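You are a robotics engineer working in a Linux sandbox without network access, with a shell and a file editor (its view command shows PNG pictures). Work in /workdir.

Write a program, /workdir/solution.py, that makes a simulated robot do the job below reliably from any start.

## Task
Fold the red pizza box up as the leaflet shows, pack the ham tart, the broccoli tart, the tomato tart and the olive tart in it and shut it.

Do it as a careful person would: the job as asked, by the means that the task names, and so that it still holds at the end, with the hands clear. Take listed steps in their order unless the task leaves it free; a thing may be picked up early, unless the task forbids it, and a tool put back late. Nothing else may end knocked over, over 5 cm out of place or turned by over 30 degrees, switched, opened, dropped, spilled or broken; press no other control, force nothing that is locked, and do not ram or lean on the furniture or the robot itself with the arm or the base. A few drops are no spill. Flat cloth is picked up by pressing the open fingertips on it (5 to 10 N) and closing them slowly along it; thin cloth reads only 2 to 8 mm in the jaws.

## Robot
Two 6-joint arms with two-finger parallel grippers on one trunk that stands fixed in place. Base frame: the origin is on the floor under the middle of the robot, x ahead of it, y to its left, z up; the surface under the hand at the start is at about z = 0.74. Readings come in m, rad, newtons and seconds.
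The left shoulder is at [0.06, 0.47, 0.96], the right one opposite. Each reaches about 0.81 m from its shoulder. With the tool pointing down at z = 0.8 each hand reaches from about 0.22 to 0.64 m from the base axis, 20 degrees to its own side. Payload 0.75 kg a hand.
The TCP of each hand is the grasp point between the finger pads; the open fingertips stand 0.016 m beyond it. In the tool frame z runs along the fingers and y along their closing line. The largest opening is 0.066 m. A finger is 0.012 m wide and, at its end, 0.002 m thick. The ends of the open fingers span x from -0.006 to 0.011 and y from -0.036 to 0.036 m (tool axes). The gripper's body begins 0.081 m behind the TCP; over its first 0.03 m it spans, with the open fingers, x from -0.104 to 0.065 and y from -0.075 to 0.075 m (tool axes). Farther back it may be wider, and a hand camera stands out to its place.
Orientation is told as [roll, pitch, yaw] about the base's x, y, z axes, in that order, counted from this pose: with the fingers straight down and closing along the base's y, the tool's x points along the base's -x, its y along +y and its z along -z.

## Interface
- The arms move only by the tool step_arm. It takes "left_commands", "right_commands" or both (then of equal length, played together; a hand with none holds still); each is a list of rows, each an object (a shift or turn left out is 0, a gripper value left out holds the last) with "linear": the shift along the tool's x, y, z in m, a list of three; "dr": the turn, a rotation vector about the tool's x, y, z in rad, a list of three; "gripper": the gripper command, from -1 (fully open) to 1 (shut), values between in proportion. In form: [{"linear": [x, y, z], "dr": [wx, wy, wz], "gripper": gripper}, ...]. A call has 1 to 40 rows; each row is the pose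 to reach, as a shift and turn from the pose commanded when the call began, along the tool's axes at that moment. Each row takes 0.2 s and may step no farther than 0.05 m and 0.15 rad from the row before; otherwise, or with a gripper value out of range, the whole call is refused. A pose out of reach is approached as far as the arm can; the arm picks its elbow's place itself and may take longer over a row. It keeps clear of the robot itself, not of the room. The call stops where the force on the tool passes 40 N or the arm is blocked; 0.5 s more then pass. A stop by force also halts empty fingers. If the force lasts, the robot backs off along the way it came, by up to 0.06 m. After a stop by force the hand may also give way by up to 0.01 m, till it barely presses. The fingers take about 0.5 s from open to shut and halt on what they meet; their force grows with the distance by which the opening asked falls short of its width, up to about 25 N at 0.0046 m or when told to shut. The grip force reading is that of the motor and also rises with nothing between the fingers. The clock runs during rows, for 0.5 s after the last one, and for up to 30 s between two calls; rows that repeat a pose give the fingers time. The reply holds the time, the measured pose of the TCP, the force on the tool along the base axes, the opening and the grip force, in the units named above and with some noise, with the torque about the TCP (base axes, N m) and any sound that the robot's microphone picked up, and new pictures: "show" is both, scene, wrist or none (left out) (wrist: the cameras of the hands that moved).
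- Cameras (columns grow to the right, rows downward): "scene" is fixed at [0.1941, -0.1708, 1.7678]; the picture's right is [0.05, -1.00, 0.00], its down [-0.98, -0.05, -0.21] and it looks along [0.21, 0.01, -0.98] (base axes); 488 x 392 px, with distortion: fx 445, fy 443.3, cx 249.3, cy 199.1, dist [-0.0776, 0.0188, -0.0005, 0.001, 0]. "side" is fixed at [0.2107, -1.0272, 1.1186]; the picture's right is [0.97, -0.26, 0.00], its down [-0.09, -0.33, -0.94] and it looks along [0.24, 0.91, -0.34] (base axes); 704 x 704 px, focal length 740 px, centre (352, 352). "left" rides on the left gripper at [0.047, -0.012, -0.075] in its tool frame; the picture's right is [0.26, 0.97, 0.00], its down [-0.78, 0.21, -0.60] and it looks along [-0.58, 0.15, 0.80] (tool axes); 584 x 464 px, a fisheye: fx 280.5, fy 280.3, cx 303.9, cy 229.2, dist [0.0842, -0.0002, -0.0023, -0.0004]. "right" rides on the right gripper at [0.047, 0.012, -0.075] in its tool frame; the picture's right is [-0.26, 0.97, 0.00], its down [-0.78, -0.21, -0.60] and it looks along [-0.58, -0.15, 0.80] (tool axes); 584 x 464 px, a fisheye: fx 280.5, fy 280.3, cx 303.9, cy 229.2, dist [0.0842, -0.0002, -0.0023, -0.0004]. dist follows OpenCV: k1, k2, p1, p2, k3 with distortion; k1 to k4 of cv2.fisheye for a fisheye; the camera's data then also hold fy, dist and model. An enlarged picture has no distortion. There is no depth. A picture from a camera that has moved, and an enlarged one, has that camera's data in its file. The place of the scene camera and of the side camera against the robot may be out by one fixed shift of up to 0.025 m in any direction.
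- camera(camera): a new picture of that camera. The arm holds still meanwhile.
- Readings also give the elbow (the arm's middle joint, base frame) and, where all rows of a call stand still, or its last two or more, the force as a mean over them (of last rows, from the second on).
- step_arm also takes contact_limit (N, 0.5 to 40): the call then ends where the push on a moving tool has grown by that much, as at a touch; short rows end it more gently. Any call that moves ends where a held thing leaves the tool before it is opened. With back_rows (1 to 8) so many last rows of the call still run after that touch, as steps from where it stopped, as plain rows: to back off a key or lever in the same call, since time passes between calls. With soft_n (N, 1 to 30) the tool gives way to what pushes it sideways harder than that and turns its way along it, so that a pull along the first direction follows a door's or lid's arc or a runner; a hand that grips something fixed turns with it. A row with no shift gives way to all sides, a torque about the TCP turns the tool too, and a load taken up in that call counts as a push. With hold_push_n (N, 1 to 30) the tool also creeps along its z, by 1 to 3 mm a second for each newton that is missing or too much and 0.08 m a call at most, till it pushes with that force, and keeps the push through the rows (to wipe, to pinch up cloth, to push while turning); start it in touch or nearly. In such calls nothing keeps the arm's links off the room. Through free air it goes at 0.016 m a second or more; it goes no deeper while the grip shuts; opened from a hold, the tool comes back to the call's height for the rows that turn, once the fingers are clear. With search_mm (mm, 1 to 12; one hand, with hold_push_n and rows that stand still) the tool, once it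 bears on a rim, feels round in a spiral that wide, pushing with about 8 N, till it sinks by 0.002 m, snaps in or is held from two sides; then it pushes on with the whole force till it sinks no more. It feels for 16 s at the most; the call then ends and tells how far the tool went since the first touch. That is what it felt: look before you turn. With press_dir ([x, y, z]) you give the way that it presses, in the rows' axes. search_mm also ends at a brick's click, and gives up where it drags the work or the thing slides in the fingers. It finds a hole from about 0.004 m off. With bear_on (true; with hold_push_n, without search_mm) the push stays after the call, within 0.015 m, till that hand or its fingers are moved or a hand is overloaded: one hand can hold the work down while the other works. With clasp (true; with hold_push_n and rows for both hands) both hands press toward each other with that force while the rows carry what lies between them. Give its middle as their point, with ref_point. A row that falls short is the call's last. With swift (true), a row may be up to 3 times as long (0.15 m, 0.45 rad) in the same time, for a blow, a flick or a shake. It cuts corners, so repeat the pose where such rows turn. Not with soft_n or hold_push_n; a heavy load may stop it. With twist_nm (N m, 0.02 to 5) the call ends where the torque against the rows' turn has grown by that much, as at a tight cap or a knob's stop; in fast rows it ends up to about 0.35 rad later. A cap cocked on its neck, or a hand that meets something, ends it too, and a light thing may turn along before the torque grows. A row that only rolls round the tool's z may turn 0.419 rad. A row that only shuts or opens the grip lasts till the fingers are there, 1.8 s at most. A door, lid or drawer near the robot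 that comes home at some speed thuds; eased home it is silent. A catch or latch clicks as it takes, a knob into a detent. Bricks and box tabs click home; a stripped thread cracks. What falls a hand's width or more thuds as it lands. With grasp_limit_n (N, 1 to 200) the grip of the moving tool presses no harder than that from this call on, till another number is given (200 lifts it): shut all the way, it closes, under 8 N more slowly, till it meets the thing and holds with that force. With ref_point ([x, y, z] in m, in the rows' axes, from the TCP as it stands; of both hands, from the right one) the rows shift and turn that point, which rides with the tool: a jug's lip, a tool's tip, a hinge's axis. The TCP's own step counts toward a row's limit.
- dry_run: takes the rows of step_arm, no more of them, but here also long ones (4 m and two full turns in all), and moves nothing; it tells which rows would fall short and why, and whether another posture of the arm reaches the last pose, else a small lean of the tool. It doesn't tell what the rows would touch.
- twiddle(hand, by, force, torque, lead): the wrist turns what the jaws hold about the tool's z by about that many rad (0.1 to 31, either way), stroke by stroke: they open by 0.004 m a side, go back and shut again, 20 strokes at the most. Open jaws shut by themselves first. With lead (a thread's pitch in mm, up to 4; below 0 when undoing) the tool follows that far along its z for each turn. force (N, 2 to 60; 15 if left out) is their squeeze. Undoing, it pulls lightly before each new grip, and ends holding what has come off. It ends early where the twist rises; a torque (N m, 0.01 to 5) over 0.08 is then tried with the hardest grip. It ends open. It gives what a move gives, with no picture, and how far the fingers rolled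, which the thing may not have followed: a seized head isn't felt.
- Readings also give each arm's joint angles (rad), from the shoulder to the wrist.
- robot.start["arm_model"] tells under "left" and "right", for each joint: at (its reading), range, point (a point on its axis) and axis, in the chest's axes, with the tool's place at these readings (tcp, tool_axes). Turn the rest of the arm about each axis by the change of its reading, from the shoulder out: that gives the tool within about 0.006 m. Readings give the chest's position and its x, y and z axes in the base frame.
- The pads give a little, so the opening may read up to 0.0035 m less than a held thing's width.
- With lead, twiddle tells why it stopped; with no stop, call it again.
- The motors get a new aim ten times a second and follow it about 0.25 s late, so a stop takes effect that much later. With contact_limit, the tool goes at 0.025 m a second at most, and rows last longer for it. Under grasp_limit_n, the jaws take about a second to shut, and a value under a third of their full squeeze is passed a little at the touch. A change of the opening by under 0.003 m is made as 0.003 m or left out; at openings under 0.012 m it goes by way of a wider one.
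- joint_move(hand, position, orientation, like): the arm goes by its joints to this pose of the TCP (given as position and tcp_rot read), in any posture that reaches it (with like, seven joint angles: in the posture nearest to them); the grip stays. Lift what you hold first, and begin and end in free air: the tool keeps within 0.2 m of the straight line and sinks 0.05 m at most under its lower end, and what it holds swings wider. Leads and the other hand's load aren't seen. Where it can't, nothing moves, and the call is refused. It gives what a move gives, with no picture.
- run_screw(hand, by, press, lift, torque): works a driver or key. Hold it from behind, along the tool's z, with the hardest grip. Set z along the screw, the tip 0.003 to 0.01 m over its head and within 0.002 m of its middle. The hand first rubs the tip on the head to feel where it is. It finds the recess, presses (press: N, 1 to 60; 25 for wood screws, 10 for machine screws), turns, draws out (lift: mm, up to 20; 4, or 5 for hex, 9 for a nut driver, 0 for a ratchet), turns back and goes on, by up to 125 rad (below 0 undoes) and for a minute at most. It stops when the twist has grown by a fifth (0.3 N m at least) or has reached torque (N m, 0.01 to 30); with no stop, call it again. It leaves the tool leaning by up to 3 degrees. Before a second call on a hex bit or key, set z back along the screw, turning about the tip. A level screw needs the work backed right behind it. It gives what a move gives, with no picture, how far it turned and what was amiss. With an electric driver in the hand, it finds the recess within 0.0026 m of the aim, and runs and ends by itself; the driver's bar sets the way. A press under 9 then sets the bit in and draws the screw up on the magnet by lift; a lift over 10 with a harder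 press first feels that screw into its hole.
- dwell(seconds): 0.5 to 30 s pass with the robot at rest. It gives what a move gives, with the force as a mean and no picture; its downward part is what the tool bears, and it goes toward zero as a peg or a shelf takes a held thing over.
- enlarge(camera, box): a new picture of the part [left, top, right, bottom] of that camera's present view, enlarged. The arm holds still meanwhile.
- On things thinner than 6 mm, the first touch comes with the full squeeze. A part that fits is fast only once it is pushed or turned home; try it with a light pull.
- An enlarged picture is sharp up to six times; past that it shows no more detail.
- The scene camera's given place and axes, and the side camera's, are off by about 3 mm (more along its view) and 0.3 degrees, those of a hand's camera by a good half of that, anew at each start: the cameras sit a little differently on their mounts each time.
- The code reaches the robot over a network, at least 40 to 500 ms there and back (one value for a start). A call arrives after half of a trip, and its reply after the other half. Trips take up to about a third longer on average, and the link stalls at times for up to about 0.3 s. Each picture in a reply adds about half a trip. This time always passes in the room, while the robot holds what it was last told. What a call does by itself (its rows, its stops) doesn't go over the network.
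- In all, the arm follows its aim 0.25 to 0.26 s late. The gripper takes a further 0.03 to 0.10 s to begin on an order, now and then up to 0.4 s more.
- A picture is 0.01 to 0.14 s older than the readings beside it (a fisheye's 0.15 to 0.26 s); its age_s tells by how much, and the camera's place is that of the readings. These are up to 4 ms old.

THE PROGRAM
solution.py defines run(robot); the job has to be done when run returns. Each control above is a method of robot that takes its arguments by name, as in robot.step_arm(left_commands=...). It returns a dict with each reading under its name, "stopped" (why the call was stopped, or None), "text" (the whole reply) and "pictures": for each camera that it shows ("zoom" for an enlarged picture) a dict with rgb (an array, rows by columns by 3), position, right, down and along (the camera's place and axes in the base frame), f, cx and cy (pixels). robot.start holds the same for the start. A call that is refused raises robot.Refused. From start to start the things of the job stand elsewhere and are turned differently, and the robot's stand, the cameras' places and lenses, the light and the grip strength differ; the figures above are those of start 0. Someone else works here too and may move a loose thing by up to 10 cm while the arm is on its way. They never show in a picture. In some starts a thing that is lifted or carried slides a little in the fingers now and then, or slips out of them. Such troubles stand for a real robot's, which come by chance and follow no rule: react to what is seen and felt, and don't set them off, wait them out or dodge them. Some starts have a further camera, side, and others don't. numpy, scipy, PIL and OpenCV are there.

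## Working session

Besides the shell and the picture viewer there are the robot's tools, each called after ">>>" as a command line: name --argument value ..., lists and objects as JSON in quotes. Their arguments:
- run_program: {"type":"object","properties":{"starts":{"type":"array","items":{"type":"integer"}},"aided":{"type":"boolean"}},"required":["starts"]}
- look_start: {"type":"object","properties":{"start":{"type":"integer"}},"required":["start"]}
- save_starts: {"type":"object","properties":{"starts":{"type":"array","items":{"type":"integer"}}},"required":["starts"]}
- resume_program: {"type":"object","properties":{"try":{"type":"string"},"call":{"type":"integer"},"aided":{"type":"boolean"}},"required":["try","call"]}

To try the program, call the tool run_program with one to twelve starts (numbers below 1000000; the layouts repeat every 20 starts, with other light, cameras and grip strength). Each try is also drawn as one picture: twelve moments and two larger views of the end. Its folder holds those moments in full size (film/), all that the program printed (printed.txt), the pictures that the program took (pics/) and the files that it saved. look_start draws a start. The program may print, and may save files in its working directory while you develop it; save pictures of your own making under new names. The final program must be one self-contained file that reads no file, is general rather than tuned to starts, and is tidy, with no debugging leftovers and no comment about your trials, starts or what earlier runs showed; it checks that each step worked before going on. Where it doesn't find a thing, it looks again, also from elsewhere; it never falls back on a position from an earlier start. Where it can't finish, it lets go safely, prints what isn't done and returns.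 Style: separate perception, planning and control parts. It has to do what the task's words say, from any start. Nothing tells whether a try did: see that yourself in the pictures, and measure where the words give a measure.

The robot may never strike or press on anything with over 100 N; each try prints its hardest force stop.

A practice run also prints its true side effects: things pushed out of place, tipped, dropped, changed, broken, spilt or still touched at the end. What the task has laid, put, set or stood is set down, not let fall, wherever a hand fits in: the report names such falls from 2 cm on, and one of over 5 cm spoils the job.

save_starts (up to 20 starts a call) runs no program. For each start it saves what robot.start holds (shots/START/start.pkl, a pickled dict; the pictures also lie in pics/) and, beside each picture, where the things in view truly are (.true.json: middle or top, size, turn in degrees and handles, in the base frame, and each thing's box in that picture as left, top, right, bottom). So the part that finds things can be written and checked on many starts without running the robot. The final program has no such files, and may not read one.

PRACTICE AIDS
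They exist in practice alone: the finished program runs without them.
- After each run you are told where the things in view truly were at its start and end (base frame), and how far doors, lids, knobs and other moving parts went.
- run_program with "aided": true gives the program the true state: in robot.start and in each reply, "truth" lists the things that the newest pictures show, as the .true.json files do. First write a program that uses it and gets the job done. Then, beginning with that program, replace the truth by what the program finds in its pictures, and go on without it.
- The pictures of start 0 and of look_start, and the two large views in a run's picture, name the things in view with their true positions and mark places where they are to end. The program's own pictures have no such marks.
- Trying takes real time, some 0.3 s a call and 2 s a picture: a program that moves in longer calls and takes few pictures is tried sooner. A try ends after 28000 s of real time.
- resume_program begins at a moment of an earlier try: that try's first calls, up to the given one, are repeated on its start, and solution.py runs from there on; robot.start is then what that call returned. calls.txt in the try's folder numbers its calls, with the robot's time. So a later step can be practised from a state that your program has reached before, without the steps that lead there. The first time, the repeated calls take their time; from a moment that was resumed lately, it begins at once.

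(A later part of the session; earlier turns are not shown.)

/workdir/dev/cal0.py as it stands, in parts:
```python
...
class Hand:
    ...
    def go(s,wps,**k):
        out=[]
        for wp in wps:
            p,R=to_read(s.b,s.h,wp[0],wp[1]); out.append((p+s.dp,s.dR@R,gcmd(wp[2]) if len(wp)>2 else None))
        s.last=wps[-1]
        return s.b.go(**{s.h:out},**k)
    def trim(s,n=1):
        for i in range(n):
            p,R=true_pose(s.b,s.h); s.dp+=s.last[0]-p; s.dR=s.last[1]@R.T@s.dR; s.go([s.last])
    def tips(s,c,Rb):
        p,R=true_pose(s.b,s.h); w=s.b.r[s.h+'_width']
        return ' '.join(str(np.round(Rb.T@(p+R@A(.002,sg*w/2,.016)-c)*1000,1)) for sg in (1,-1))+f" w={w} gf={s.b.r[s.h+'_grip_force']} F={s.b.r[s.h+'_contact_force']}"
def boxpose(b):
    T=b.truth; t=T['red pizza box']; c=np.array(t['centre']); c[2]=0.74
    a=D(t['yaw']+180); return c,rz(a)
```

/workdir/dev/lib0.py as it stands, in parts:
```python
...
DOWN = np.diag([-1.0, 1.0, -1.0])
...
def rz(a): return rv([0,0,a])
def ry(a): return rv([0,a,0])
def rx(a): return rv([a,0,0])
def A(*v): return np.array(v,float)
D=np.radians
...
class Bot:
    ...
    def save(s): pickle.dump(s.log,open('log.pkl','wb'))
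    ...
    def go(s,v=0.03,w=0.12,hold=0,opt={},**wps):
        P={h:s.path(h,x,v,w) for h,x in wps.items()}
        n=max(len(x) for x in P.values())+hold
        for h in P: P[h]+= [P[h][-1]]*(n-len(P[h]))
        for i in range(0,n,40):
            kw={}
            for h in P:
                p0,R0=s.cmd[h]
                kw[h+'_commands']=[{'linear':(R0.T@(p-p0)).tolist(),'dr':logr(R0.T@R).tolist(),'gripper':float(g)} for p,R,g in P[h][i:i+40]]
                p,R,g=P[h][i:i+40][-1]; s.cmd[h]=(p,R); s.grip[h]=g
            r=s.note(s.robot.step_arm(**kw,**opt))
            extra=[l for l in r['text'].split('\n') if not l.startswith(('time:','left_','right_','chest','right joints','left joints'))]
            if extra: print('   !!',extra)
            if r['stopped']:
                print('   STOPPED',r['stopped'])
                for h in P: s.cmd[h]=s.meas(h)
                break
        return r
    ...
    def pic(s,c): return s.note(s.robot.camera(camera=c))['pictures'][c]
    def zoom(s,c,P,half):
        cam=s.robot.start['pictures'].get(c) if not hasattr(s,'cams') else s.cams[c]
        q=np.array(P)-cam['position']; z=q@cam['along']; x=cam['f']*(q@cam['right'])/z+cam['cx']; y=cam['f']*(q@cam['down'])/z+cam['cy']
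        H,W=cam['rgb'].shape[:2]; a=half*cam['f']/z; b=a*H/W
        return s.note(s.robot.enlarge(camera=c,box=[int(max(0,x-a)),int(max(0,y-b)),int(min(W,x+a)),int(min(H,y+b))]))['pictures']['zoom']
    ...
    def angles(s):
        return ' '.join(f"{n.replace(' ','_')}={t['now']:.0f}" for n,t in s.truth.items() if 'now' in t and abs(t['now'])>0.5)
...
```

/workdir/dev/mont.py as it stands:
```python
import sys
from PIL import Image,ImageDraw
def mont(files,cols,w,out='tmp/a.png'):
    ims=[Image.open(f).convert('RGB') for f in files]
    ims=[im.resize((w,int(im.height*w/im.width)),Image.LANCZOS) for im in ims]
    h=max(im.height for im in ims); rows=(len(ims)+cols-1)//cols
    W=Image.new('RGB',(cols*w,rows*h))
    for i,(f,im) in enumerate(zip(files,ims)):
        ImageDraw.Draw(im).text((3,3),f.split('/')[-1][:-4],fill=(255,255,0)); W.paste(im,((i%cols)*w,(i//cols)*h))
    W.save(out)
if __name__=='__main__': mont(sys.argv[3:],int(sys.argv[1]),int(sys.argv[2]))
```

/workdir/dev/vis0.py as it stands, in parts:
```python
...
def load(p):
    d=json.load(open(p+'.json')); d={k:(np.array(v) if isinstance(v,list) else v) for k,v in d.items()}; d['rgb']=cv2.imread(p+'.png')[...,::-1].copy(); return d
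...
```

```bash
cd /workdir && cat > dev/e2.py <<'EOF'
def run(robot):
    b=Bot(robot); H=Hand(b,'right')
    for F,press,drag,r0,rolls in [(15,-9,3,-3,[4,8]),(15,-9,3,-3,[4,8,12,16]),(15,-9,3,-3,[5,10,15,20,25,30]),(15,-9,3,-3,[10,20,30,40])]:
        c,Rb=boxpose(b)
        def pose(u,v,z,roll,w,wc=None):
            R=Rb@ry(-D(roll))@rz(D(-90))@DOWN
            return (c+Rb@A(u,v,z)/1000-R@A(.002,-w/2000,.016),R,(w if wc is None else wc)/1000)
        def rep(t,pic=False):
            if pic: b.zoom('side',c+Rb@A(.12,0,.015),0.04)
            print(t,H.tips(c,Rb),'|',b.truth['left side']['now'],np.round((Rb.T@(b.truth['red pizza box']['centre']-c))[0]*1000))
        print('== trial',F,press,drag,r0)
        H.go([pose(76.5,0,40,r0,66)]); H.go([pose(76.5,0,15,r0,66)],v=.01); H.trim(2)
        H.go([pose(76.5,0,press,r0,66)],v=.004); rep('press',True)
        H.go([pose(77-drag,0,press,r0,62,0)],v=.002,hold=4,opt={'grasp_limit_n':F}); rep('close')
        for i,roll in enumerate(rolls):
            w=b.r['right_width']*1000
            H.go([pose(77-drag,0,press,roll,w,0)],v=.004,w=.04); rep(f'roll{roll}',i==1)
            if b.r['right_width']<0.047: break
        H.go([pose(77-drag,0,press,roll,w,66)],v=.004,w=.04,hold=3); rep('open')
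        H.go([pose(77-drag,0,10,roll,66),pose(78,0,40,roll,66)],v=.01,w=.04); rep(f'up',True)
    robot.dwell(seconds=20); rep('wait',True)
    b.save()
EOF
cat dev/lib0.py dev/kin0.py dev/cal0.py dev/e2.py > solution.py
```

```text
(no output)
```

>>> run_program --starts '[0]' --aided true

```text
start 0: the program ran to its end; ended at 96 s after 53 calls; force stops 0; side effects: none; picture: runs/008_start0/film.png
truly, at the start (base frame, m): red pizza box middle [0.376, -0.22, 0.741], turned -171.0 degrees; ham tart middle [0.365, 0.156, 0.758], turned 80.0 degrees; red pizza box inside top [0.376, -0.221, 0.743], turned -171.0 degrees; broccoli tart middle [0.377, 0.021, 0.759], turned 151.0 degrees; tomato tart middle [0.457, 0.164, 0.759], turned 106.0 degrees; olive tart middle [0.536, -0.019, 0.756], turned -139.0 degrees; red pizza box front wall middle [0.358, -0.103, 0.741], turned to -0.0 degrees (shut 90.0, open 0.0); red pizza box wall top middle [0.354, -0.073, 0.741], turned to -0.0 degrees (shut 90.0, open 0.0); red pizza box right front ear middle [0.247, -0.121, 0.741], turned to -0.0 degrees (shut 90.0, open 0.0); red pizza box inner wall middle [0.349, -0.044, 0.741], turned to -0.0 degrees (shut 90.0, open 0.0); red pizza box right side middle [0.264, -0.237, 0.741], turned to 0.0 degrees (shut 90.0, open 0.0); serving slate middle [0.46, 0.085, 0.744], turned -90.0 degrees; red pizza box left front ear middle [0.47, -0.087, 0.741], turned to -0.0 degrees (shut 90.0, open 0.0); red pizza box left side middle [0.488, -0.203, 0.741], turned to 0.0 degrees (shut 90.0, open 0.0); red pizza box back wall middle [0.394, -0.337, 0.741], turned to -0.0 degrees (shut 90.0, open 0.0); red pizza box right back ear middle [0.282, -0.353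, 0.741], turned to 0.0 degrees (shut 90.0, open 0.0)
truly, at the end (base frame, m): red pizza box middle [0.358, -0.228, 0.742], turned -168.0 degrees; ham tart middle [0.365, 0.156, 0.758], turned 80.0 degrees; red pizza box inside top [0.358, -0.229, 0.743], turned -168.0 degrees; broccoli tart middle [0.377, 0.021, 0.759], turned 151.0 degrees; tomato tart middle [0.457, 0.164, 0.759], turned 106.0 degrees; olive tart middle [0.536, -0.019, 0.756], turned -139.0 degrees; red pizza box left side middle [0.468, -0.204, 0.742], turned to 0.1 degrees (shut 90.0, open 0.0); red pizza box left back ear middle [0.492, -0.319, 0.742], turned to 0.1 degrees (shut 90.0, open 0.0); red pizza box left front ear middle [0.444, -0.089, 0.742], turned to 0.1 degrees (shut 90.0, open 0.0); red pizza box back wall middle [0.382, -0.343, 0.742], turned to 0.0 degrees (shut 90.0, open 0.0); red pizza box front wall middle [0.333, -0.112, 0.742], turned to 0.1 degrees (shut 90.0, open 0.0); red pizza box wall top middle [0.327, -0.083, 0.742], turned to -0.0 degrees (shut 90.0, open 0.0); red pizza box inner wall middle [0.321, -0.054, 0.742], turned to -0.0 degrees (shut 90.0, open 0.0); red pizza box right side middle [0.247, -0.251, 0.742], turned to 0.0 degrees (shut 90.0, open 0.0); red pizza box left lid wing middle [0.506, -0.436, 0.742], turned to 0.0 degrees (shut 90.0, open 0.0); red pizza box right back ear middle [0.271, -0.366, 0.742], turned to 0.0 degrees (shut 90.0, open 0.0)
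truly, parts that move: red pizza box front wall turns from 90 (shut) to 0 (open) degrees: -0 at the start, -0 to 0.1 on the way, 0.1 at the end; red pizza box wall top turns from 90 (shut) to 0 (open) degrees: -0 at the start, -0 to -0 on the way, -0 at the end; red pizza box right front ear turns from 90 (shut) to 0 (open) degrees: -0 at the start, -0 to -0 on the way, 0 at the end; red pizza box inner wall turns from 90 (shut) to 0 (open) degrees: -0 at the start, -0 to -0 on the way, -0 at the end; red pizza box right side turns from 90 (shut) to 0 (open) degrees: 0 at the start, 0 to 0 on the way, 0 at the end; red pizza box left front ear turns from 90 (shut) to 0 (open) degrees: -0 at the start, -0 to 0.1 on the way, 0.1 at the end; red pizza box left side turns from 90 (shut) to 0 (open) degrees: 0 at the start, 0 to 13.5 on the way, 0.1 at the end; red pizza box back wall turns from 90 (shut) to 0 (open) degrees: -0 at the start, -0 to -0 on the way, 0 at the end
== trial 15 -9 3 -3
press [142.9  -0.9   0.6] [79.4 -0.4  3.6] w=0.0636 gf=0.0 F=[-18.8, -11.0, 21.8] | 0.0 0.0
close [141.1  -0.4   0.9] [81.6 -0.2  3.5] w=0.0596 gf=13.5 F=[4.3, 1.6, 22.5] | 0.3 1.0
roll4 [140.5  -0.2   8.8] [81.5 -0.   3.7] w=0.0592 gf=14.8 F=[-1.1, -1.6, 21.7] | 8.8 1.0
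roll8 [139.7  -0.6  12.5] [81.6 -0.5  3.7] w=0.0588 gf=14.4 F=[2.6, 1.7, 21.8] | 13.0 2.0
open [145.5  -0.6  14.6] [80.7 -0.   4. ] w=0.0656 gf=0.0 F=[3.0, 0.2, 18.2] | 0.1 1.0
up [135.2  -5.3  23.3] [69.4 -5.2 17.2] w=0.066 gf=0.0 F=[-1.9, -0.7, -8.4] | 0.1 -2.0
== trial 15 -9 3 -3
press [144.6   1.1   0.7] [79.6  1.3  3.5] w=0.065 gf=0.1 F=[-8.4, -6.7, 19.3] | 0.1 0.0
close [141.4   2.    1.5] [81.4  1.7  3.6] w=0.06 gf=14.2 F=[5.5, 1.8, 18.7] | 0.7 2.0
roll4 [140.8   1.9   8.8] [81.4  1.7  3.6] w=0.0596 gf=13.8 F=[6.7, -0.3, 18.7] | 8.7 2.0
roll8 [140.3   2.   12.9] [81.4  1.8  3.7] w=0.0596 gf=12.8 F=[3.6, 0.6, 19.4] | 13.5 2.0
roll12 [112.2   4.6   6.3] [100.9   4.6   3.7] w=0.0116 gf=1.3 F=[-1.6, 1.2, 9.7] | -0.0 11.0
open [145.8   3.9  19.5] [83.9  3.6  3.4] w=0.064 gf=0.1 F=[4.3, -0.5, 11.9] | 0.0 -4.0
up [134.5  -1.3  32.2] [69.7 -1.6 20.6] w=0.0658 gf=0.1 F=[-0.8, -0.3, -7.5] | 0.0 -16.0
== trial 15 -9 3 -3
press [145.4   0.1   0.9] [79.4 -0.2  3.6] w=0.066 gf=0.3 F=[-4.1, -2.7, 21.1] | 0.0 0.0
close [141.3   0.4   1.4] [81.7 -0.2  3.5] w=0.0596 gf=14.4 F=[5.2, 3.5, 21.4] | 0.6 2.0
roll5 [140.7   0.8  10. ] [81.7  0.4  3.6] w=0.0594 gf=13.3 F=[3.9, 1.7, 21.1] | 10.0 2.0
roll10 [124.9   1.3   9.9] [90.3  1.1  3.3] w=0.0352 gf=2.7 F=[-3.7, -0.9, 23.1] | 0.0 11.0
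open [147.7   0.6  17.9] [85.1  0.5  3.8] w=0.0642 gf=0.0 F=[9.6, 3.1, 15.4] | 0.1 6.0
up [134.1  -4.7  28.9] [69.1 -5.2 19.9] w=0.0656 gf=0.0 F=[-0.9, -0.3, -7.0] | 0.1 -0.0
== trial 15 -9 3 -3
press [143.5  -0.    0.6] [79.5 -0.2  3.6] w=0.064 gf=0.0 F=[-18.6, -13.3, 21.5] | 0.1 0.0
close [141.4   0.5   1.2] [82.3  0.3  3.5] w=0.0592 gf=14.4 F=[1.5, 0.4, 21.1] | 0.5 2.0
roll10 [128.6   2.   10.8] [90.1  2.   3.6] w=0.0392 gf=1.7 F=[-3.4, -3.6, 16.5] | 0.0 6.0
open [147.3   2.   17.3] [84.4  2.2  3.8] w=0.0644 gf=0.0 F=[3.0, -0.7, 11.5] | 0.1 5.0
up [137.1  -2.2  32.4] [72.1 -2.3 23.1] w=0.0656 gf=0.0 F=[-1.6, -0.6, -7.3] | 0.1 -1.0
wait [137.1  -2.2  32.4] [72.1 -2.3 23.1] w=0.0656 gf=0.0 F=[-1.6, -0.6, -7.3] | 0.1 -1.0
```

```bash
cd /workdir && python3 dev/mont.py 2 600 $(ls runs/008_start0/pics/*zoom.png | sed -n '1,2p')
```

```text
(no output)
```

View /workdir/tmp/a.png

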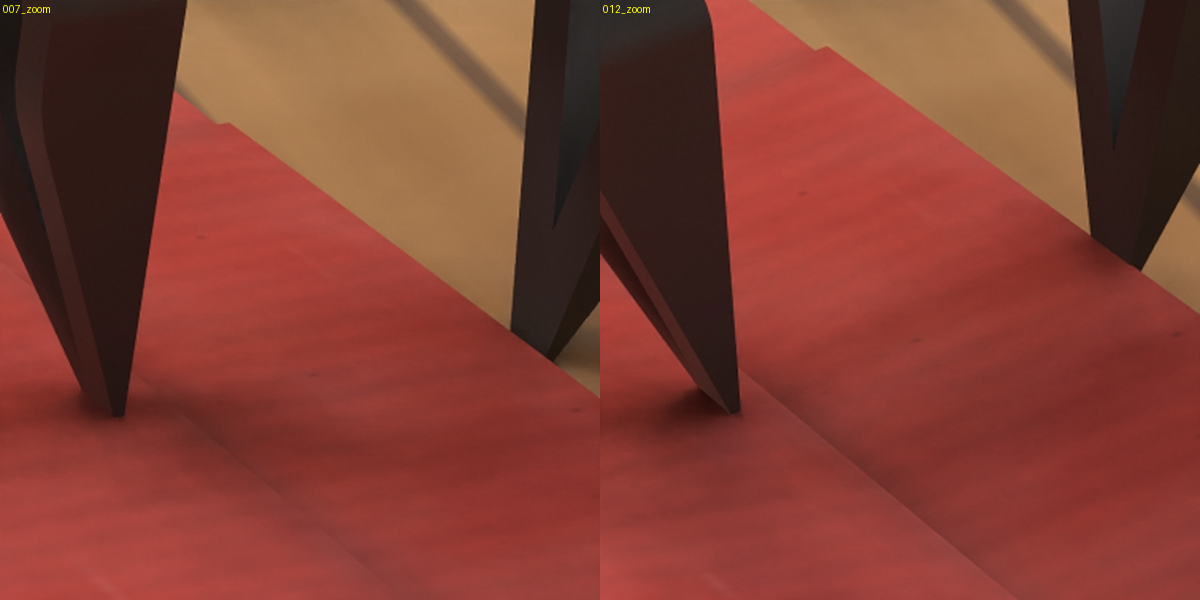

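```bash
cd /workdir && python3 - <<'EOF'
import pickle,numpy as np
for run in ['007','008']:
  log=pickle.load(open(f'runs/{run}_start0/log.pkl','rb'))
  for L in log[:32]:
    if 'right_position' not in L: continue
    T={t['name']:t for t in L['truth']}
    if 'red pizza box left side' in T and L['right_position'][2]<0.775: print(L['time'],T['red pizza box left side']['now'],L['right_ft_torque'],L['right_contact_force'],L['right_width'],L['right_grip_force'],np.round(np.degrees(L['right_tcp_rot']),1))
  print()
EOF
```

```text
4.3 0.0 [-0.19, 0.16, 0.04] [-8.2, -4.5, 4.6] 0.066 0.0 [ -3.2  -1.  -74.3]
5.4 0.0 [-0.11, 0.11, 0.09] [-10.9, -5.5, 3.3] 0.066 0.1 [ -3.7  -1.1 -74.6]
6.4 0.0 [-0.07, 0.25, 0.03] [-2.3, -0.8, 2.3] 0.066 0.1 [ -2.9  -1.  -75.1]
8.2 0.0 [-0.16, 0.74, 0.02] [-7.1, -4.3, 14.2] 0.066 0.3 [ -2.7  -0.9 -75.1]
11.2 0.5 [-0.04, 0.8, 0.02] [10.7, 5.2, 13.2] 0.0602 6.7 [ -2.3  -0.8 -75. ]
12.7 6.9 [-0.08, 0.7, 0.01] [11.8, 6.0, 11.1] 0.06 6.3 [  3.2  -1.4 -75. ]
14.7 0.2 [-0.24, 0.6, 0.08] [1.1, 2.3, 15.0] 0.0432 1.8 [  9.5  -2.2 -75. ]
16.5 0.2 [0.06, -0.08, 0.07] [0.6, -1.0, 7.8] 0.0648 0.0 [ 10.6  -2.  -75.3]
22.4 0.2 [-0.2, 0.19, 0.03] [-4.2, -2.6, 3.0] 0.0656 0.0 [ -2.9  -1.3 -75. ]
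23.4 0.2 [-0.21, 0.15, 0.07] [3.2, 2.1, 2.8] 0.0656 0.1 [ -2.8  -1.2 -75. ]
24.4 0.2 [0.04, -0.16, -0.03] [2.4, 1.6, 3.3] 0.0656 0.0 [ -3.   -1.2 -74.8]
26.5 0.2 [-0.2, 0.76, 0.07] [-5.5, -3.4, 16.6] 0.066 1.3 [ -3.   -1.2 -74.5]
29.4 1.0 [-0.23, 0.7, 0.08] [11.9, 5.3, 14.6] 0.0616 12.0 [ -2.5  -0.9 -74.3]
30.9 7.2 [-0.06, 0.82, 0.02] [12.7, 3.9, 14.0] 0.0614 11.8 [  2.8  -1.4 -74.3]
32.5 15.6 [-0.14, 0.82, 0.06] [11.4, 5.6, 13.4] 0.061 10.3 [  9.9  -1.8 -74.3]
34.3 0.1 [-0.15, 0.53, -0.08] [-0.4, 0.7, 15.1] 0.0402 0.4 [ 19.2  -3.5 -75.2]
36.9 0.3 [0.09, 0.0, 0.08] [2.9, -1.4, 11.0] 0.0644 0.1 [ 20.4  -2.9 -75.2]
43.2 0.3 [-0.22, 0.15, 0.0] [-7.5, -4.3, 3.0] 0.066 0.1 [ -4.8  -1.4 -73.4]
44.3 0.3 [-0.11, 0.04, 0.01] [-11.5, -7.1, 2.5] 0.066 0.0 [ -4.6  -1.1 -73.7]
45.4 0.3 [0.0, 0.02, -0.01] [-10.8, -6.7, 2.7] 0.066 0.0 [ -4.4  -1.  -73.7]
47.2 0.3 [-0.13, 0.06, -0.11] [-13.2, -8.1, 13.3] 0.0646 0.2 [ -4.2  -1.  -73.8]

4.3 0.0 [-0.2, 0.15, 0.05] [-3.5, -1.6, 4.8] 0.066 0.0 [ -3.9  -0.7 -74.3]
5.4 0.0 [-0.01, 0.25, 0.02] [-2.3, -0.1, 3.6] 0.066 0.1 [ -4.1  -0.9 -74.6]
6.4 0.0 [0.11, -0.03, 0.03] [-6.7, -3.2, 2.6] 0.066 0.1 [ -4.2  -1.1 -75. ]
8.5 0.0 [-0.03, -0.21, -0.04] [-18.8, -11.0, 21.8] 0.0636 0.0 [ -4.   -1.2 -75.1]
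11.2 0.3 [-0.14, 1.07, 0.09] [4.3, 1.6, 22.5] 0.0596 13.5 [ -3.8  -1.  -74.9]
13.5 8.8 [0.0, 0.92, 0.13] [-1.1, -1.6, 21.7] 0.0592 14.8 [  3.6  -1.5 -74.8]
14.8 12.9 [-0.18, 1.21, 0.07] [2.6, 1.7, 21.8] 0.0588 14.4 [  7.3  -2.  -74.8]
16.9 0.1 [-0.18, 0.79, -0.02] [3.0, 0.2, 18.2] 0.0656 0.0 [  8.   -2.  -75.2]
22.2 0.1 [-0.21, 0.2, 0.03] [-4.1, -2.5, 3.1] 0.066 0.0 [ -4.6  -1.4 -75.1]
23.2 0.1 [0.06, -0.25, 0.03] [-12.1, -8.0, 2.9] 0.066 0.0 [ -4.6  -1.4 -75.1]
24.3 0.1 [-0.24, 0.14, 0.02] [-0.2, -0.3, 2.5] 0.066 0.0 [ -4.6  -1.2 -74.8]
26.3 0.1 [-0.16, 0.35, -0.11] [-8.4, -6.7, 19.3] 0.065 0.1 [ -3.8  -0.9 -74.9]
29.0 0.7 [-0.23, 0.96, 0.11] [5.5, 1.8, 18.7] 0.06 14.2 [ -3.3  -0.8 -74.5]
30.7 8.7 [-0.19, 1.08, 0.01] [6.7, -0.3, 18.7] 0.0596 13.8 [  3.7  -1.5 -74.5]
32.0 13.2 [-0.22, 1.12, 0.08] [3.6, 0.6, 19.4] 0.0596 12.8 [  7.7  -1.7 -74.5]
34.1 -0.0 [-0.09, 0.16, 0.04] [-1.6, 1.2, 9.7] 0.0116 1.3 [ 11.4  -2.2 -74.3]
36.1 0.0 [0.25, -0.02, 0.04] [4.3, -0.5, 11.9] 0.064 0.1 [ 13.3  -2.  -74.4]
41.5 0.0 [-0.22, 0.15, 0.0] [-8.4, -4.8, 3.0] 0.0658 0.1 [ -4.4  -1.1 -71.6]
42.6 0.0 [-0.19, 0.17, -0.01] [-3.2, -1.9, 2.9] 0.0658 0.0 [ -4.2  -1.  -71.6]
43.6 0.0 [-0.2, 0.17, 0.06] [1.8, 1.8, 3.9] 0.0658 0.0 [ -4.   -0.9 -71.6]
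```

```bash
cd /workdir
cat > dev/e2.py <<'EOF'
def run(robot):
    b=Bot(robot); H=Hand(b,'right')
    def rep(t,pic=None):
        if pic is not None: b.zoom('side',c+Rb@pic,0.07)
        print(t,H.tips(c,Rb),'|',b.angles(),np.round((Rb.T@(b.truth['red pizza box']['centre']-c))*1000),b.truth['red pizza box']['tilt'])
    # twist trick
    c,Rb=boxpose(b)
    def pose(u,v,z,roll,pitch,w,wc=None):
        R=Rb@ry(-D(roll))@rx(D(pitch))@rz(D(-90))@DOWN
        lift=0.0055*abs(np.sin(D(pitch)))
        return (c+Rb@A(u,v,z)/1000+[0,0,lift]-R@A(.002,-w/2000,.016),R,(w if wc is None else wc)/1000)
    press=-8; look=A(.12,0,.02)
    H.go([pose(76.5,0,40,-3,20,66)]); H.go([pose(76.5,0,15,-3,20,66)],v=.01); H.trim(2)
    H.go([pose(76.5,0,press,-3,20,66)],v=.004); rep('press',look)
    H.go([pose(74,0,press,-3,20,62,0)],v=.002,hold=4,opt={'grasp_limit_n':14}); rep('close')
    for roll,pitch in [(4,20),(4,0),(4,-20),(4,-35),(10,-35),(16,-35),(24,-35),(32,-35),(40,-35)]:
        w=b.r['right_width']*1000
        H.go([pose(74,0,press,roll,pitch,w,0)],v=.004,w=.04); rep(f'roll{roll} {pitch}',look if roll in (10,24,40) else None)
        if b.r['right_width']<0.04: break
    H.go([pose(74,0,press,roll,pitch,w,66)],v=.004,w=.04,hold=3); rep('open')
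    H.go([pose(74,0,10,roll,pitch,66),pose(78,0,80,roll,pitch,66)],v=.01,w=.04); rep(f'up',look)
    # ramp on lid flap
    for tilt,dz,adv in [(45,12,25),(52,10,15)]:
        c,Rb=boxpose(b); look=A(0,-.33,.02)
        def pose(v,z,tilt,w=30,wc=None):
            R=Rb@rx(D(tilt))@DOWN
            return (c+Rb@A(0,v,z)/1000-R@A(.002,-w/2000,.016),R,(w if wc is None else wc)/1000)
        H.go([pose(-372,100,tilt)]); H.go([pose(-372,15,tilt)],v=.01); H.trim(2); b.pic('right')
        H.go([pose(-372,-3,tilt)],v=.004); rep('down')
        H.go([pose(-352,-3,tilt)],v=.004); rep('push',look)
        H.go([pose(-352+adv,dz,tilt)],v=.004); rep('lift')
        H.go([pose(-352+adv*2,dz*2,tilt)],v=.004); rep('lift',look)
        H.go([pose(-400,100,tilt)]); rep('away')
    b.save()
EOF
cat dev/lib0.py dev/kin0.py dev/cal0.py dev/e2.py > solution.py
```

```text
(no output)
```

>>> run_program --starts '[0]' --aided true

```text
start 0: the program ran to its end; ended at 56 s after 35 calls; force stops 0; side effects: none; picture: runs/009_start0/film.png
truly, at the start (base frame, m): red pizza box middle [0.376, -0.22, 0.741], turned -171.0 degrees; ham tart middle [0.365, 0.156, 0.758], turned 80.0 degrees; red pizza box inside top [0.376, -0.221, 0.743], turned -171.0 degrees; broccoli tart middle [0.377, 0.021, 0.759], turned 151.0 degrees; tomato tart middle [0.457, 0.164, 0.759], turned 106.0 degrees; olive tart middle [0.536, -0.019, 0.756], turned -139.0 degrees; red pizza box front wall middle [0.358, -0.103, 0.741], turned to -0.0 degrees (shut 90.0, open 0.0); red pizza box wall top middle [0.354, -0.073, 0.741], turned to -0.0 degrees (shut 90.0, open 0.0); red pizza box right front ear middle [0.247, -0.121, 0.741], turned to -0.0 degrees (shut 90.0, open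 0.0); red pizza box inner wall middle [0.349, -0.044, 0.741], turned to -0.0 degrees (shut 90.0, open 0.0); red pizza box right side middle [0.264, -0.237, 0.741], turned to 0.0 degrees (shut 90.0, open 0.0); serving slate middle [0.46, 0.085, 0.744], turned -90.0 degrees; red pizza box left front ear middle [0.47, -0.087, 0.741], turned to -0.0 degrees (shut 90.0, open 0.0); red pizza box left side middle [0.488, -0.203, 0.741], turned to 0.0 degrees (shut 90.0, open 0.0); red pizza box back wall middle [0.394, -0.337, 0.741], turned to -0.0 degrees (shut 90.0, open 0.0); red pizza box right back ear middle [0.282, -0.353, 0.741], turned to 0.0 degrees (shut 90.0, open 0.0)
truly, at the end (base frame, m): red pizza box middle [0.311, -0.182, 0.742], turned 177.0 degrees; ham tart middle [0.367, 0.179, 0.757], turned 87.0 degrees; red pizza box inside top [0.311, -0.183, 0.743], turned 177.0 degrees; broccoli tart middle [0.37, 0.048, 0.759], turned 145.0 degrees; tomato tart middle [0.465, 0.182, 0.759], turned 99.0 degrees; olive tart middle [0.53, -0.017, 0.755], turned -127.0 degrees; red pizza box lid flap middle [0.291, -0.521, 0.742], turned to 0.0 degrees (shut 90.0, open 0.0); red pizza box left lid wing middle [0.4, -0.422, 0.742], turned to 0.0 degrees (shut 90.0, open 0.0); red pizza box lid middle [0.297, -0.413, 0.741], turned to 0.0 degrees (shut 90.0, open 0.0); serving slate middle [0.459, 0.103, 0.744], turned -96.0 degrees; red pizza box right lid wing middle [0.195, -0.41, 0.742], turned to 0.0 degrees (shut 90.0, open 0.0); red pizza box inner wall middle [0.322, -0.004, 0.742], turned to 0.0 degrees (shut 90.0, open 0.0); red pizza box wall top middle [0.32, -0.034, 0.742], turned to -0.0 degrees (shut 90.0, open 0.0); red pizza box left back ear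 middle [0.417, -0.306, 0.742], turned to 0.1 degrees (shut 90.0, open 0.0); red pizza box front wall middle [0.318, -0.064, 0.742], turned to 0.0 degrees (shut 90.0, open 0.0); red pizza box back wall middle [0.304, -0.3, 0.742], turned to -0.0 degrees (shut 90.0, open 0.0)
truly, parts that move: red pizza box front wall turns from 90 (shut) to 0 (open) degrees: -0 at the start, -0 to 0.1 on the way, 0 at the end; red pizza box wall top turns from 90 (shut) to 0 (open) degrees: -0 at the start, -0 to -0 on the way, -0 at the end; red pizza box right front ear turns from 90 (shut) to 0 (open) degrees: -0 at the start, -0 to -0 on the way, -0 at the end; red pizza box inner wall turns from 90 (shut) to 0 (open) degrees: -0 at the start, -0 to -0 on the way, 0 at the end; red pizza box right side turns from 90 (shut) to 0 (open) degrees: 0 at the start, 0 to 0 on the way, 0 at the end; red pizza box left front ear turns from 90 (shut) to 0 (open) degrees: -0 at the start, -0 to -0 on the way, 0 at the end; red pizza box left side turns from 90 (shut) to 0 (open) degrees: 0 at the start, 0 to 0.4 on the way, 0.1 at the end; red pizza box back wall turns from 90 (shut) to 0 (open) degrees: -0 at the start, -0 to -0 on the way, -0 at the end
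press [143.9  -1.    1.9] [80.  -0.6  5. ] w=0.064 gf=0.0 F=[-15.2, -9.8, 20.9] |  [0. 0. 1.] 0
close [141.8  -0.5   2.6] [85.1  0.5  4.6] w=0.0568 gf=12.2 F=[6.8, 0.1, 18.8] |  [2. 1. 1.] 0
roll4 20 [127.7   0.1   7.6] [94.7  0.9  4.6] w=0.0332 gf=1.5 F=[-1.8, -3.0, 14.4] |  [1. 2. 2.] 0
open [146.6  -0.7  11.7] [82.6  1.1  4.9] w=0.0644 gf=0.0 F=[3.4, 0.3, 11.3] |  [-4.  1.  1.] 0
up [136.5  -3.2  62.4] [70.9 -2.7 60.1] w=0.0656 gf=0.0 F=[-2.5, 0.6, -6.7] |  [-11.  -1.   2.] 0
down [   1.  -353.1   23.8] [   1.3 -374.1    2.9] w=0.0296 gf=0.1 F=[-8.1, 5.2, 5.3] |  [0. 0. 2.] 0
push [   1.7 -344.6   23.1] [   1.9 -365.5    2.8] w=0.0292 gf=0.1 F=[9.0, -9.3, 1.2] |  [-5.  7.  2.] 0
lift [  -2.8 -307.4   27.3] [  -2.8 -328.1    6.1] w=0.0296 gf=0.1 F=[10.2, -6.5, -7.8] |  [-16.  31.   2.] 0
lift [  -1.7 -283.5   40. ] [  -1.6 -304.2   18.9] w=0.0296 gf=0.1 F=[10.5, -7.3, -7.2] |  [-16.  31.   2.] 0
away [   0.3 -379.   116.2] [   0.4 -399.8   95.2] w=0.0296 gf=0.1 F=[-6.5, 4.8, -2.3] |  [-16.  31.   2.] 0
down [  -1.6 -353.1   24. ] [  -1.7 -369.9    2.1] w=0.0276 gf=0.1 F=[-10.5, 2.0, 15.8] |  [0. 0. 2.] 0
push [   1.5 -346.9   24.9] [   1.3 -364.5    2.6] w=0.0284 gf=0.0 F=[5.2, -9.9, 7.3] |  [-29.  15.   2.] 0
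lift [  -1.4 -317.    25.1] [  -1.7 -334.3    1.8] w=0.029 gf=0.0 F=[8.2, -6.2, -3.9] |  [-30.  16.   1.] 0
lift [  -2.9 -302.    33.7] [  -3.4 -319.7   10. ] w=0.0296 gf=0.0 F=[6.8, -5.1, -8.1] |  [-31.  16.   2.] 0
away [  -3.8 -378.   108. ] [  -4.3 -395.4   84. ] w=0.0296 gf=0.1 F=[-0.8, 2.3, -6.4] |  [-31.  16.   2.] 0
```

```bash
cd /workdir && cat > dev/e2.py <<'EOF'
def run(robot):
    b=Bot(robot); H=Hand(b,'right')
    for F,press,drag,r0 in [(12,-5,3,-2.5),(22,-9,3,-2.5)]:
        c,Rb=boxpose(b)
        def pose(u,v,z,roll,w,wc=None):
            R=Rb@ry(-D(roll))@rz(D(-90))@DOWN
            return (c+Rb@A(u,v,z)/1000-R@A(.002,-w/2000,.016),R,(w if wc is None else wc)/1000)
        def rep(t,pic=False):
            if pic: b.zoom('side',c+Rb@A(.12,0,.015),0.04)
            print(t,H.tips(c,Rb),'|',b.truth['left side']['now'],np.round((Rb.T@(b.truth['red pizza box']['centre']-c))[0]*1000),b.r['right_ft_torque'][1])
        print('== trial',F,press,drag,r0)
        H.go([pose(75.5,0,40,r0,66)]); H.go([pose(75.5,0,15,r0,66)],v=.01); H.trim(2)
        H.go([pose(74.5,0,press,r0,66)],v=.004); rep('press',True)
        H.go([pose(76-drag,0,press,r0,64,0)],v=.002,hold=4,opt={'grasp_limit_n':F}); rep('close')
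        for i,roll in enumerate([3,6,8,10,11.5,13,14.5,16,18,20,23,26,30,35,40]):
            w=b.r['right_width']*1000
            H.go([pose(76-drag-i*0.5,0,press,roll,w,0)],v=.004,w=.02); rep(f'roll{roll}')
            if b.r['right_width']<0.053: break
        H.go([pose(76-drag,0,press,roll,w,66)],v=.004,w=.04,hold=3); rep('open')
        H.go([pose(77-drag,0,15,roll,66),pose(78,0,60,roll,66)],v=.01,w=.04); rep(f'up',True)
    b.save()
EOF
cat dev/lib0.py dev/kin0.py dev/cal0.py dev/e2.py > solution.py
```

```text
(no output)
```

>>> run_program --starts '[0]' --aided true

```text
start 0: the program ran to its end; ended at 36 s after 24 calls; force stops 1, the hardest at 40 N; side effects: none; picture: runs/010_start0/film.png
truly, at the start (base frame, m): red pizza box middle [0.376, -0.22, 0.741], turned -171.0 degrees; ham tart middle [0.365, 0.156, 0.758], turned 80.0 degrees; red pizza box inside top [0.376, -0.221, 0.743], turned -171.0 degrees; broccoli tart middle [0.377, 0.021, 0.759], turned 151.0 degrees; tomato tart middle [0.457, 0.164, 0.759], turned 106.0 degrees; olive tart middle [0.536, -0.019, 0.756], turned -139.0 degrees; red pizza box front wall middle [0.358, -0.103, 0.741], turned to -0.0 degrees (shut 90.0, open 0.0); red pizza box wall top middle [0.354, -0.073, 0.741], turned to -0.0 degrees (shut 90.0, open 0.0); red pizza box right front ear middle [0.247, -0.121, 0.741], turned to -0.0 degrees (shut 90.0, open 0.0); red pizza box inner wall middle [0.349, -0.044, 0.741], turned to -0.0 degrees (shut 90.0, open 0.0); red pizza box right side middle [0.264, -0.237, 0.741], turned to 0.0 degrees (shut 90.0, open 0.0); serving slate middle [0.46, 0.085, 0.744], turned -90.0 degrees; red pizza box left front ear middle [0.47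, -0.087, 0.741], turned to -0.0 degrees (shut 90.0, open 0.0); red pizza box left side middle [0.488, -0.203, 0.741], turned to 0.0 degrees (shut 90.0, open 0.0); red pizza box back wall middle [0.394, -0.337, 0.741], turned to -0.0 degrees (shut 90.0, open 0.0); red pizza box right back ear middle [0.282, -0.353, 0.741], turned to 0.0 degrees (shut 90.0, open 0.0)
truly, at the end (base frame, m): red pizza box middle [0.361, -0.225, 0.742], turned -170.0 degrees; ham tart middle [0.365, 0.156, 0.758], turned 80.0 degrees; red pizza box inside top [0.361, -0.227, 0.743], turned -170.0 degrees; broccoli tart middle [0.377, 0.021, 0.759], turned 151.0 degrees; tomato tart middle [0.457, 0.164, 0.759], turned 106.0 degrees; olive tart middle [0.536, -0.019, 0.756], turned -139.0 degrees; red pizza box left side middle [0.472, -0.206, 0.742], turned to 0.0 degrees (shut 90.0, open 0.0); red pizza box left back ear middle [0.492, -0.321, 0.742], turned to 0.1 degrees (shut 90.0, open 0.0); red pizza box left front ear middle [0.452, -0.09, 0.742], turned to 0.4 degrees (shut 90.0, open 0.0); red pizza box back wall middle [0.381, -0.341, 0.742], turned to 0.0 degrees (shut 90.0, open 0.0); red pizza box front wall middle [0.341, -0.108, 0.742], turned to 0.1 degrees (shut 90.0, open 0.0); red pizza box wall top middle [0.336, -0.079, 0.742], turned to -0.0 degrees (shut 90.0, open 0.0); red pizza box inner wall middle [0.331, -0.05, 0.742], turned to -0.0 degrees (shut 90.0, open 0.0); red pizza box left lid wing middle [0.502, -0.439, 0.742], turned to 0.0 degrees (shut 90.0, open 0.0); red pizza box right side middle [0.249, -0.244, 0.742], turned to 0.0 degrees (shut 90.0, open 0.0); box leaflet middle [0.731, -0.282, 0.873], turned -83.0 degrees
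truly, parts that move: red pizza box front wall turns from 90 (shut) to 0 (open) degrees: -0 at the start, -0 to 0.2 on the way, 0.1 at the end; red pizza box wall top turns from 90 (shut) to 0 (open) degrees: -0 at the start, -0 to -0 on the way, -0 at the end; red pizza box right front ear turns from 90 (shut) to 0 (open) degrees: -0 at the start, -0 to -0 on the way, -0 at the end; red pizza box inner wall turns from 90 (shut) to 0 (open) degrees: -0 at the start, -0 to -0 on the way, -0 at the end; red pizza box right side turns from 90 (shut) to 0 (open) degrees: 0 at the start, 0 to 0 on the way, 0 at the end; red pizza box left front ear turns from 90 (shut) to 0 (open) degrees: -0 at the start, -0 to 0.4 on the way, 0.4 at the end; red pizza box left side turns from 90 (shut) to 0 (open) degrees: 0 at the start, 0 to 10.5 on the way, 0 at the end; red pizza box back wall turns from 90 (shut) to 0 (open) degrees: -0 at the start, -0 to -0 on the way, 0 at the end
== trial 12 -5 3 -2.5
press [145.5   0.9   1.7] [79.5  1.   3.6] w=0.066 gf=0.0 F=[-4.5, -2.9, 16.0] | 0.0 0.0 0.47
close [141.    1.2   1.9] [81.2  1.   3.6] w=0.0598 gf=12.3 F=[-1.4, -0.4, 17.5] | 0.3 2.0 0.54
roll3 [140.9   1.3   7.7] [81.4  1.3  3.7] w=0.0596 gf=11.6 F=[7.1, 4.0, 16.0] | 6.6 2.0 0.94
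roll6 [140.1   0.9  11.2] [81.4  0.9  3.7] w=0.0592 gf=11.3 F=[7.1, 4.6, 15.4] | 10.5 2.0 0.95
roll8 [131.7   1.6  11.2] [83.3  1.4  3.5] w=0.049 gf=1.9 F=[0.4, 0.8, 16.0] | 0.0 3.0 0.42
open [143.6   0.7  14.9] [79.7  1.   3.9] w=0.0648 gf=0.0 F=[-2.4, -2.5, 10.2] | 0.1 2.0 0.09
up [137.6  -3.9  46.1] [72.4 -4.2 38.8] w=0.0656 gf=0.1 F=[-1.6, -1.0, -6.8] | 0.1 -1.0 -0.26
== trial 22 -9 3 -2.5
press [143.5   0.8   1.1] [77.5  0.5  3.5] w=0.066 gf=1.1 F=[-1.2, -1.5, 20.2] | 0.1 0.0 0.98
   !! ['stops so far: 1, the hardest at 40 N', 'stopped in row 2 (right hand): the force on the tool passed its limit at 40 N (the readings are from after the stop); the commanded pose is now the measured one']
   STOPPED stopped in row 2 (right hand): the force on the tool passed its limit at 40 N (the readings are from after the stop); the commanded pose is now the measured one
close [140.5   0.9   1.7] [82.1  1.1  3.7] w=0.0584 gf=0.1 F=[-7.2, -3.9, -0.3] | 0.2 -2.0 -0.19
   !! ['stops so far: 1, the hardest at 40 N']
roll3 [110.8   1.5   4.2] [100.    1.4   3.5] w=0.0108 gf=4.4 F=[1.0, 1.4, 19.2] | -0.0 -3.0 0.51
   !! ['stops so far: 1, the hardest at 40 N']
open [145.7   0.5   9.6] [81.4  0.4  3.5] w=0.0646 gf=0.1 F=[1.2, -1.0, 10.4] | -0.0 -11.0 -0.07
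   !! ['stops so far: 1, the hardest at 40 N']
up [136.7  -3.3  42.6] [70.9 -4.  41.2] w=0.0658 gf=0.2 F=[-0.4, -0.2, -7.0] | 0.0 -14.0 -0.25
```

```bash
cd /workdir && sed -i "s/'right joints','left joints'/'right joints','left joints','stops so far'/" dev/lib0.py && cat > dev/e2.py <<'EOF'
def run(robot):
    b=Bot(robot); H=Hand(b,'right')
    for F,press,drag,r0 in [(20,-8,1,-4),(25,-10,1,-4)]:
        c,Rb=boxpose(b)
        def pose(u,v,z,roll,w,wc=None):
            R=Rb@ry(-D(roll))@rz(D(-90))@DOWN
            return (c+Rb@A(u,v,z)/1000-R@A(.002,-w/2000,.016),R,(w if wc is None else wc)/1000)
        def rep(t,pic=False):
            if pic: b.zoom('side',c+Rb@A(.11,0,.025),0.06)
            print(t,H.tips(c,Rb),'|',b.truth['left side']['now'],np.round((Rb.T@(b.truth['red pizza box']['centre']-c))[0]*1000),b.r['right_ft_torque'][1])
        print('== trial',F,press,drag,r0)
        H.go([pose(80,0,40,r0,66)]); H.go([pose(80,0,15,r0,66)],v=.01); H.trim(1)
        H.go([pose(80,0,3,r0,66)],v=.004); rep('touch',True)
        H.go([pose(68,0,3,r0,66)],v=.003); rep('seat')
        H.go([pose(70,0,press,-1.5,66)],v=.004); rep('press')
        H.go([pose(70,0,press,-1.5,65,0)],v=.002,hold=4,opt={'grasp_limit_n':F}); rep('close')
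        for i,roll in enumerate([3,6,9,12,15,18,22,26,30,35,40]):
            w=b.r['right_width']*1000
            H.go([pose(71,0,press,roll,w,0)],v=.004,w=.02); rep(f'roll{roll}')
            if b.r['right_width']<0.05: break
        H.go([pose(71,0,press,roll,w,66)],v=.004,w=.04,hold=3); rep('open')
        H.go([pose(71,0,15,roll,66),pose(78,0,60,roll,66)],v=.01,w=.04); rep(f'up',True)
        if b.truth['left side']['now']>5: break
    robot.dwell(seconds=20); rep('wait',True)
    b.save()
EOF
cat dev/lib0.py dev/kin0.py dev/cal0.py dev/e2.py > solution.py
```

```text
(no output)
```

>>> run_program --starts '[0]' --aided true

```text
start 0: the program ran to its end; ended at 63 s after 26 calls; force stops 0; side effects: none; picture: runs/011_start0/film.png
truly, at the start (base frame, m): red pizza box middle [0.376, -0.22, 0.741], turned -171.0 degrees; ham tart middle [0.365, 0.156, 0.758], turned 80.0 degrees; red pizza box inside top [0.376, -0.221, 0.743], turned -171.0 degrees; broccoli tart middle [0.377, 0.021, 0.759], turned 151.0 degrees; tomato tart middle [0.457, 0.164, 0.759], turned 106.0 degrees; olive tart middle [0.536, -0.019, 0.756], turned -139.0 degrees; red pizza box front wall middle [0.358, -0.103, 0.741], turned to -0.0 degrees (shut 90.0, open 0.0); red pizza box wall top middle [0.354, -0.073, 0.741], turned to -0.0 degrees (shut 90.0, open 0.0); red pizza box right front ear middle [0.247, -0.121, 0.741], turned to -0.0 degrees (shut 90.0, open 0.0); red pizza box inner wall middle [0.349, -0.044, 0.741], turned to -0.0 degrees (shut 90.0, open 0.0); red pizza box right side middle [0.264, -0.237, 0.741], turned to 0.0 degrees (shut 90.0, open 0.0); serving slate middle [0.46, 0.085, 0.744], turned -90.0 degrees; red pizza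 box left front ear middle [0.47, -0.087, 0.741], turned to -0.0 degrees (shut 90.0, open 0.0); red pizza box left side middle [0.488, -0.203, 0.741], turned to 0.0 degrees (shut 90.0, open 0.0); red pizza box back wall middle [0.394, -0.337, 0.741], turned to -0.0 degrees (shut 90.0, open 0.0); red pizza box right back ear middle [0.282, -0.353, 0.741], turned to 0.0 degrees (shut 90.0, open 0.0)
truly, at the end (base frame, m): red pizza box middle [0.288, -0.241, 0.742], turned -168.0 degrees; ham tart middle [0.365, 0.156, 0.758], turned 80.0 degrees; red pizza box inside top [0.288, -0.242, 0.743], turned -168.0 degrees; broccoli tart middle [0.377, 0.021, 0.759], turned 151.0 degrees; tomato tart middle [0.457, 0.164, 0.759], turned 106.0 degrees; olive tart middle [0.536, -0.019, 0.756], turned -139.0 degrees; red pizza box left side middle [0.398, -0.217, 0.741], turned to -0.0 degrees (shut 90.0, open 0.0); red pizza box left back ear middle [0.423, -0.331, 0.742], turned to 0.7 degrees (shut 90.0, open 0.0); red pizza box left front ear middle [0.373, -0.102, 0.742], turned to 0.3 degrees (shut 90.0, open 0.0); red pizza box back wall middle [0.313, -0.356, 0.742], turned to -0.0 degrees (shut 90.0, open 0.0); red pizza box front wall middle [0.262, -0.125, 0.742], turned to 0.0 degrees (shut 90.0, open 0.0); red pizza box wall top middle [0.256, -0.096, 0.742], turned to -0.0 degrees (shut 90.0, open 0.0); red pizza box left lid wing middle [0.438, -0.448, 0.742], turned to 0.1 degrees (shut 90.0, open 0.0); red pizza box inner wall middle [0.25, -0.067, 0.742], turned to -0.0 degrees (shut 90.0, open 0.0); red pizza box right side middle [0.177, -0.265, 0.741], turned to -0.0 degrees (shut 90.0, open 0.0); red pizza box lid middle [0.337, -0.467, 0.741], turned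 to 0.0 degrees (shut 90.0, open 0.0)
truly, parts that move: red pizza box front wall turns from 90 (shut) to 0 (open) degrees: -0 at the start, -0 to 0.1 on the way, 0 at the end; red pizza box wall top turns from 90 (shut) to 0 (open) degrees: -0 at the start, -0 to -0 on the way, -0 at the end; red pizza box right front ear turns from 90 (shut) to 0 (open) degrees: -0 at the start, -0 to -0 on the way, 0 at the end; red pizza box inner wall turns from 90 (shut) to 0 (open) degrees: -0 at the start, -0 to -0 on the way, -0 at the end; red pizza box right side turns from 90 (shut) to 0 (open) degrees: 0 at the start, 0 to 0 on the way, -0 at the end; red pizza box left front ear turns from 90 (shut) to 0 (open) degrees: -0 at the start, -0 to 0.3 on the way, 0.3 at the end; red pizza box left side turns from 90 (shut) to 0 (open) degrees: 0 at the start, 0 to 0 on the way, -0 at the end; red pizza box back wall turns from 90 (shut) to 0 (open) degrees: -0 at the start, -0 to -0 on the way, -0 at the end
== trial 20 -8 1 -4
touch [145.5   0.5   0.9] [80.4  0.5  5.6] w=0.0652 gf=0.1 F=[-10.9, -5.9, 7.7] | 0.0 0.0 0.08
seat [144.2   0.    0.7] [78.3  0.2  3.8] w=0.066 gf=0.1 F=[18.5, 9.7, 4.9] | 0.0 0.0 -0.24
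press [144.1   0.2   2.6] [78.1  0.4  3.7] w=0.066 gf=0.2 F=[7.2, 1.9, 19.2] | 0.0 0.0 1.04
close [111.8   2.6   3.8] [111.8   2.6   3.8] w=0.0 gf=13.7 F=[2.5, 0.9, 14.8] | -0.0 1.0 0.27
roll3 [88.7  0.3  3.5] [88.7  0.3  3.5] w=0.0 gf=13.9 F=[16.9, 6.6, 12.2] | -0.0 -21.0 0.11
open [121.8   0.3  10.6] [57.8  1.3  3.7] w=0.0644 gf=0.0 F=[12.6, 3.7, 13.1] | -0.0 -35.0 0.08
up [137.2  -3.3  38.8] [71.2 -3.  37.9] w=0.066 gf=0.0 F=[-2.4, -0.7, -6.5] | -0.0 -37.0 -0.25
== trial 25 -10 1 -4
touch [144.5  -0.1   0.8] [79.5  0.3  5.6] w=0.0652 gf=0.1 F=[-4.8, -4.1, 8.8] | -0.0 0.0 0.16
seat [142.7  -0.9   0.9] [76.8 -0.7  4.1] w=0.066 gf=0.2 F=[17.7, 8.3, 5.2] | -0.0 0.0 -0.16
press [142.9  -0.8   2.6] [76.9 -0.6  3.7] w=0.066 gf=0.0 F=[4.8, -1.8, 26.7] | 0.0 0.0 1.27
close [111.4   2.1   3.4] [111.4   2.1   3.4] w=0.0 gf=17.8 F=[7.0, 2.5, 21.0] | -0.0 -5.0 0.29
roll3 [89.3  1.5  3.5] [89.3  1.5  3.5] w=0.0 gf=17.5 F=[16.2, 6.2, 14.8] | -0.0 -26.0 0.08
open [121.4   1.6  10.1] [57.8  2.1  3.5] w=0.064 gf=0.0 F=[14.2, 3.4, 18.1] | -0.0 -50.0 0.35
up [133.7  -3.7  40.4] [67.7 -3.7 39.9] w=0.066 gf=0.1 F=[-0.8, -0.8, -6.8] | -0.0 -53.0 -0.24
wait [133.7  -3.7  40.4] [67.7 -3.7 39.9] w=0.066 gf=0.1 F=[-0.8, -0.8, -6.8] | -0.0 -53.0 -0.24
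```

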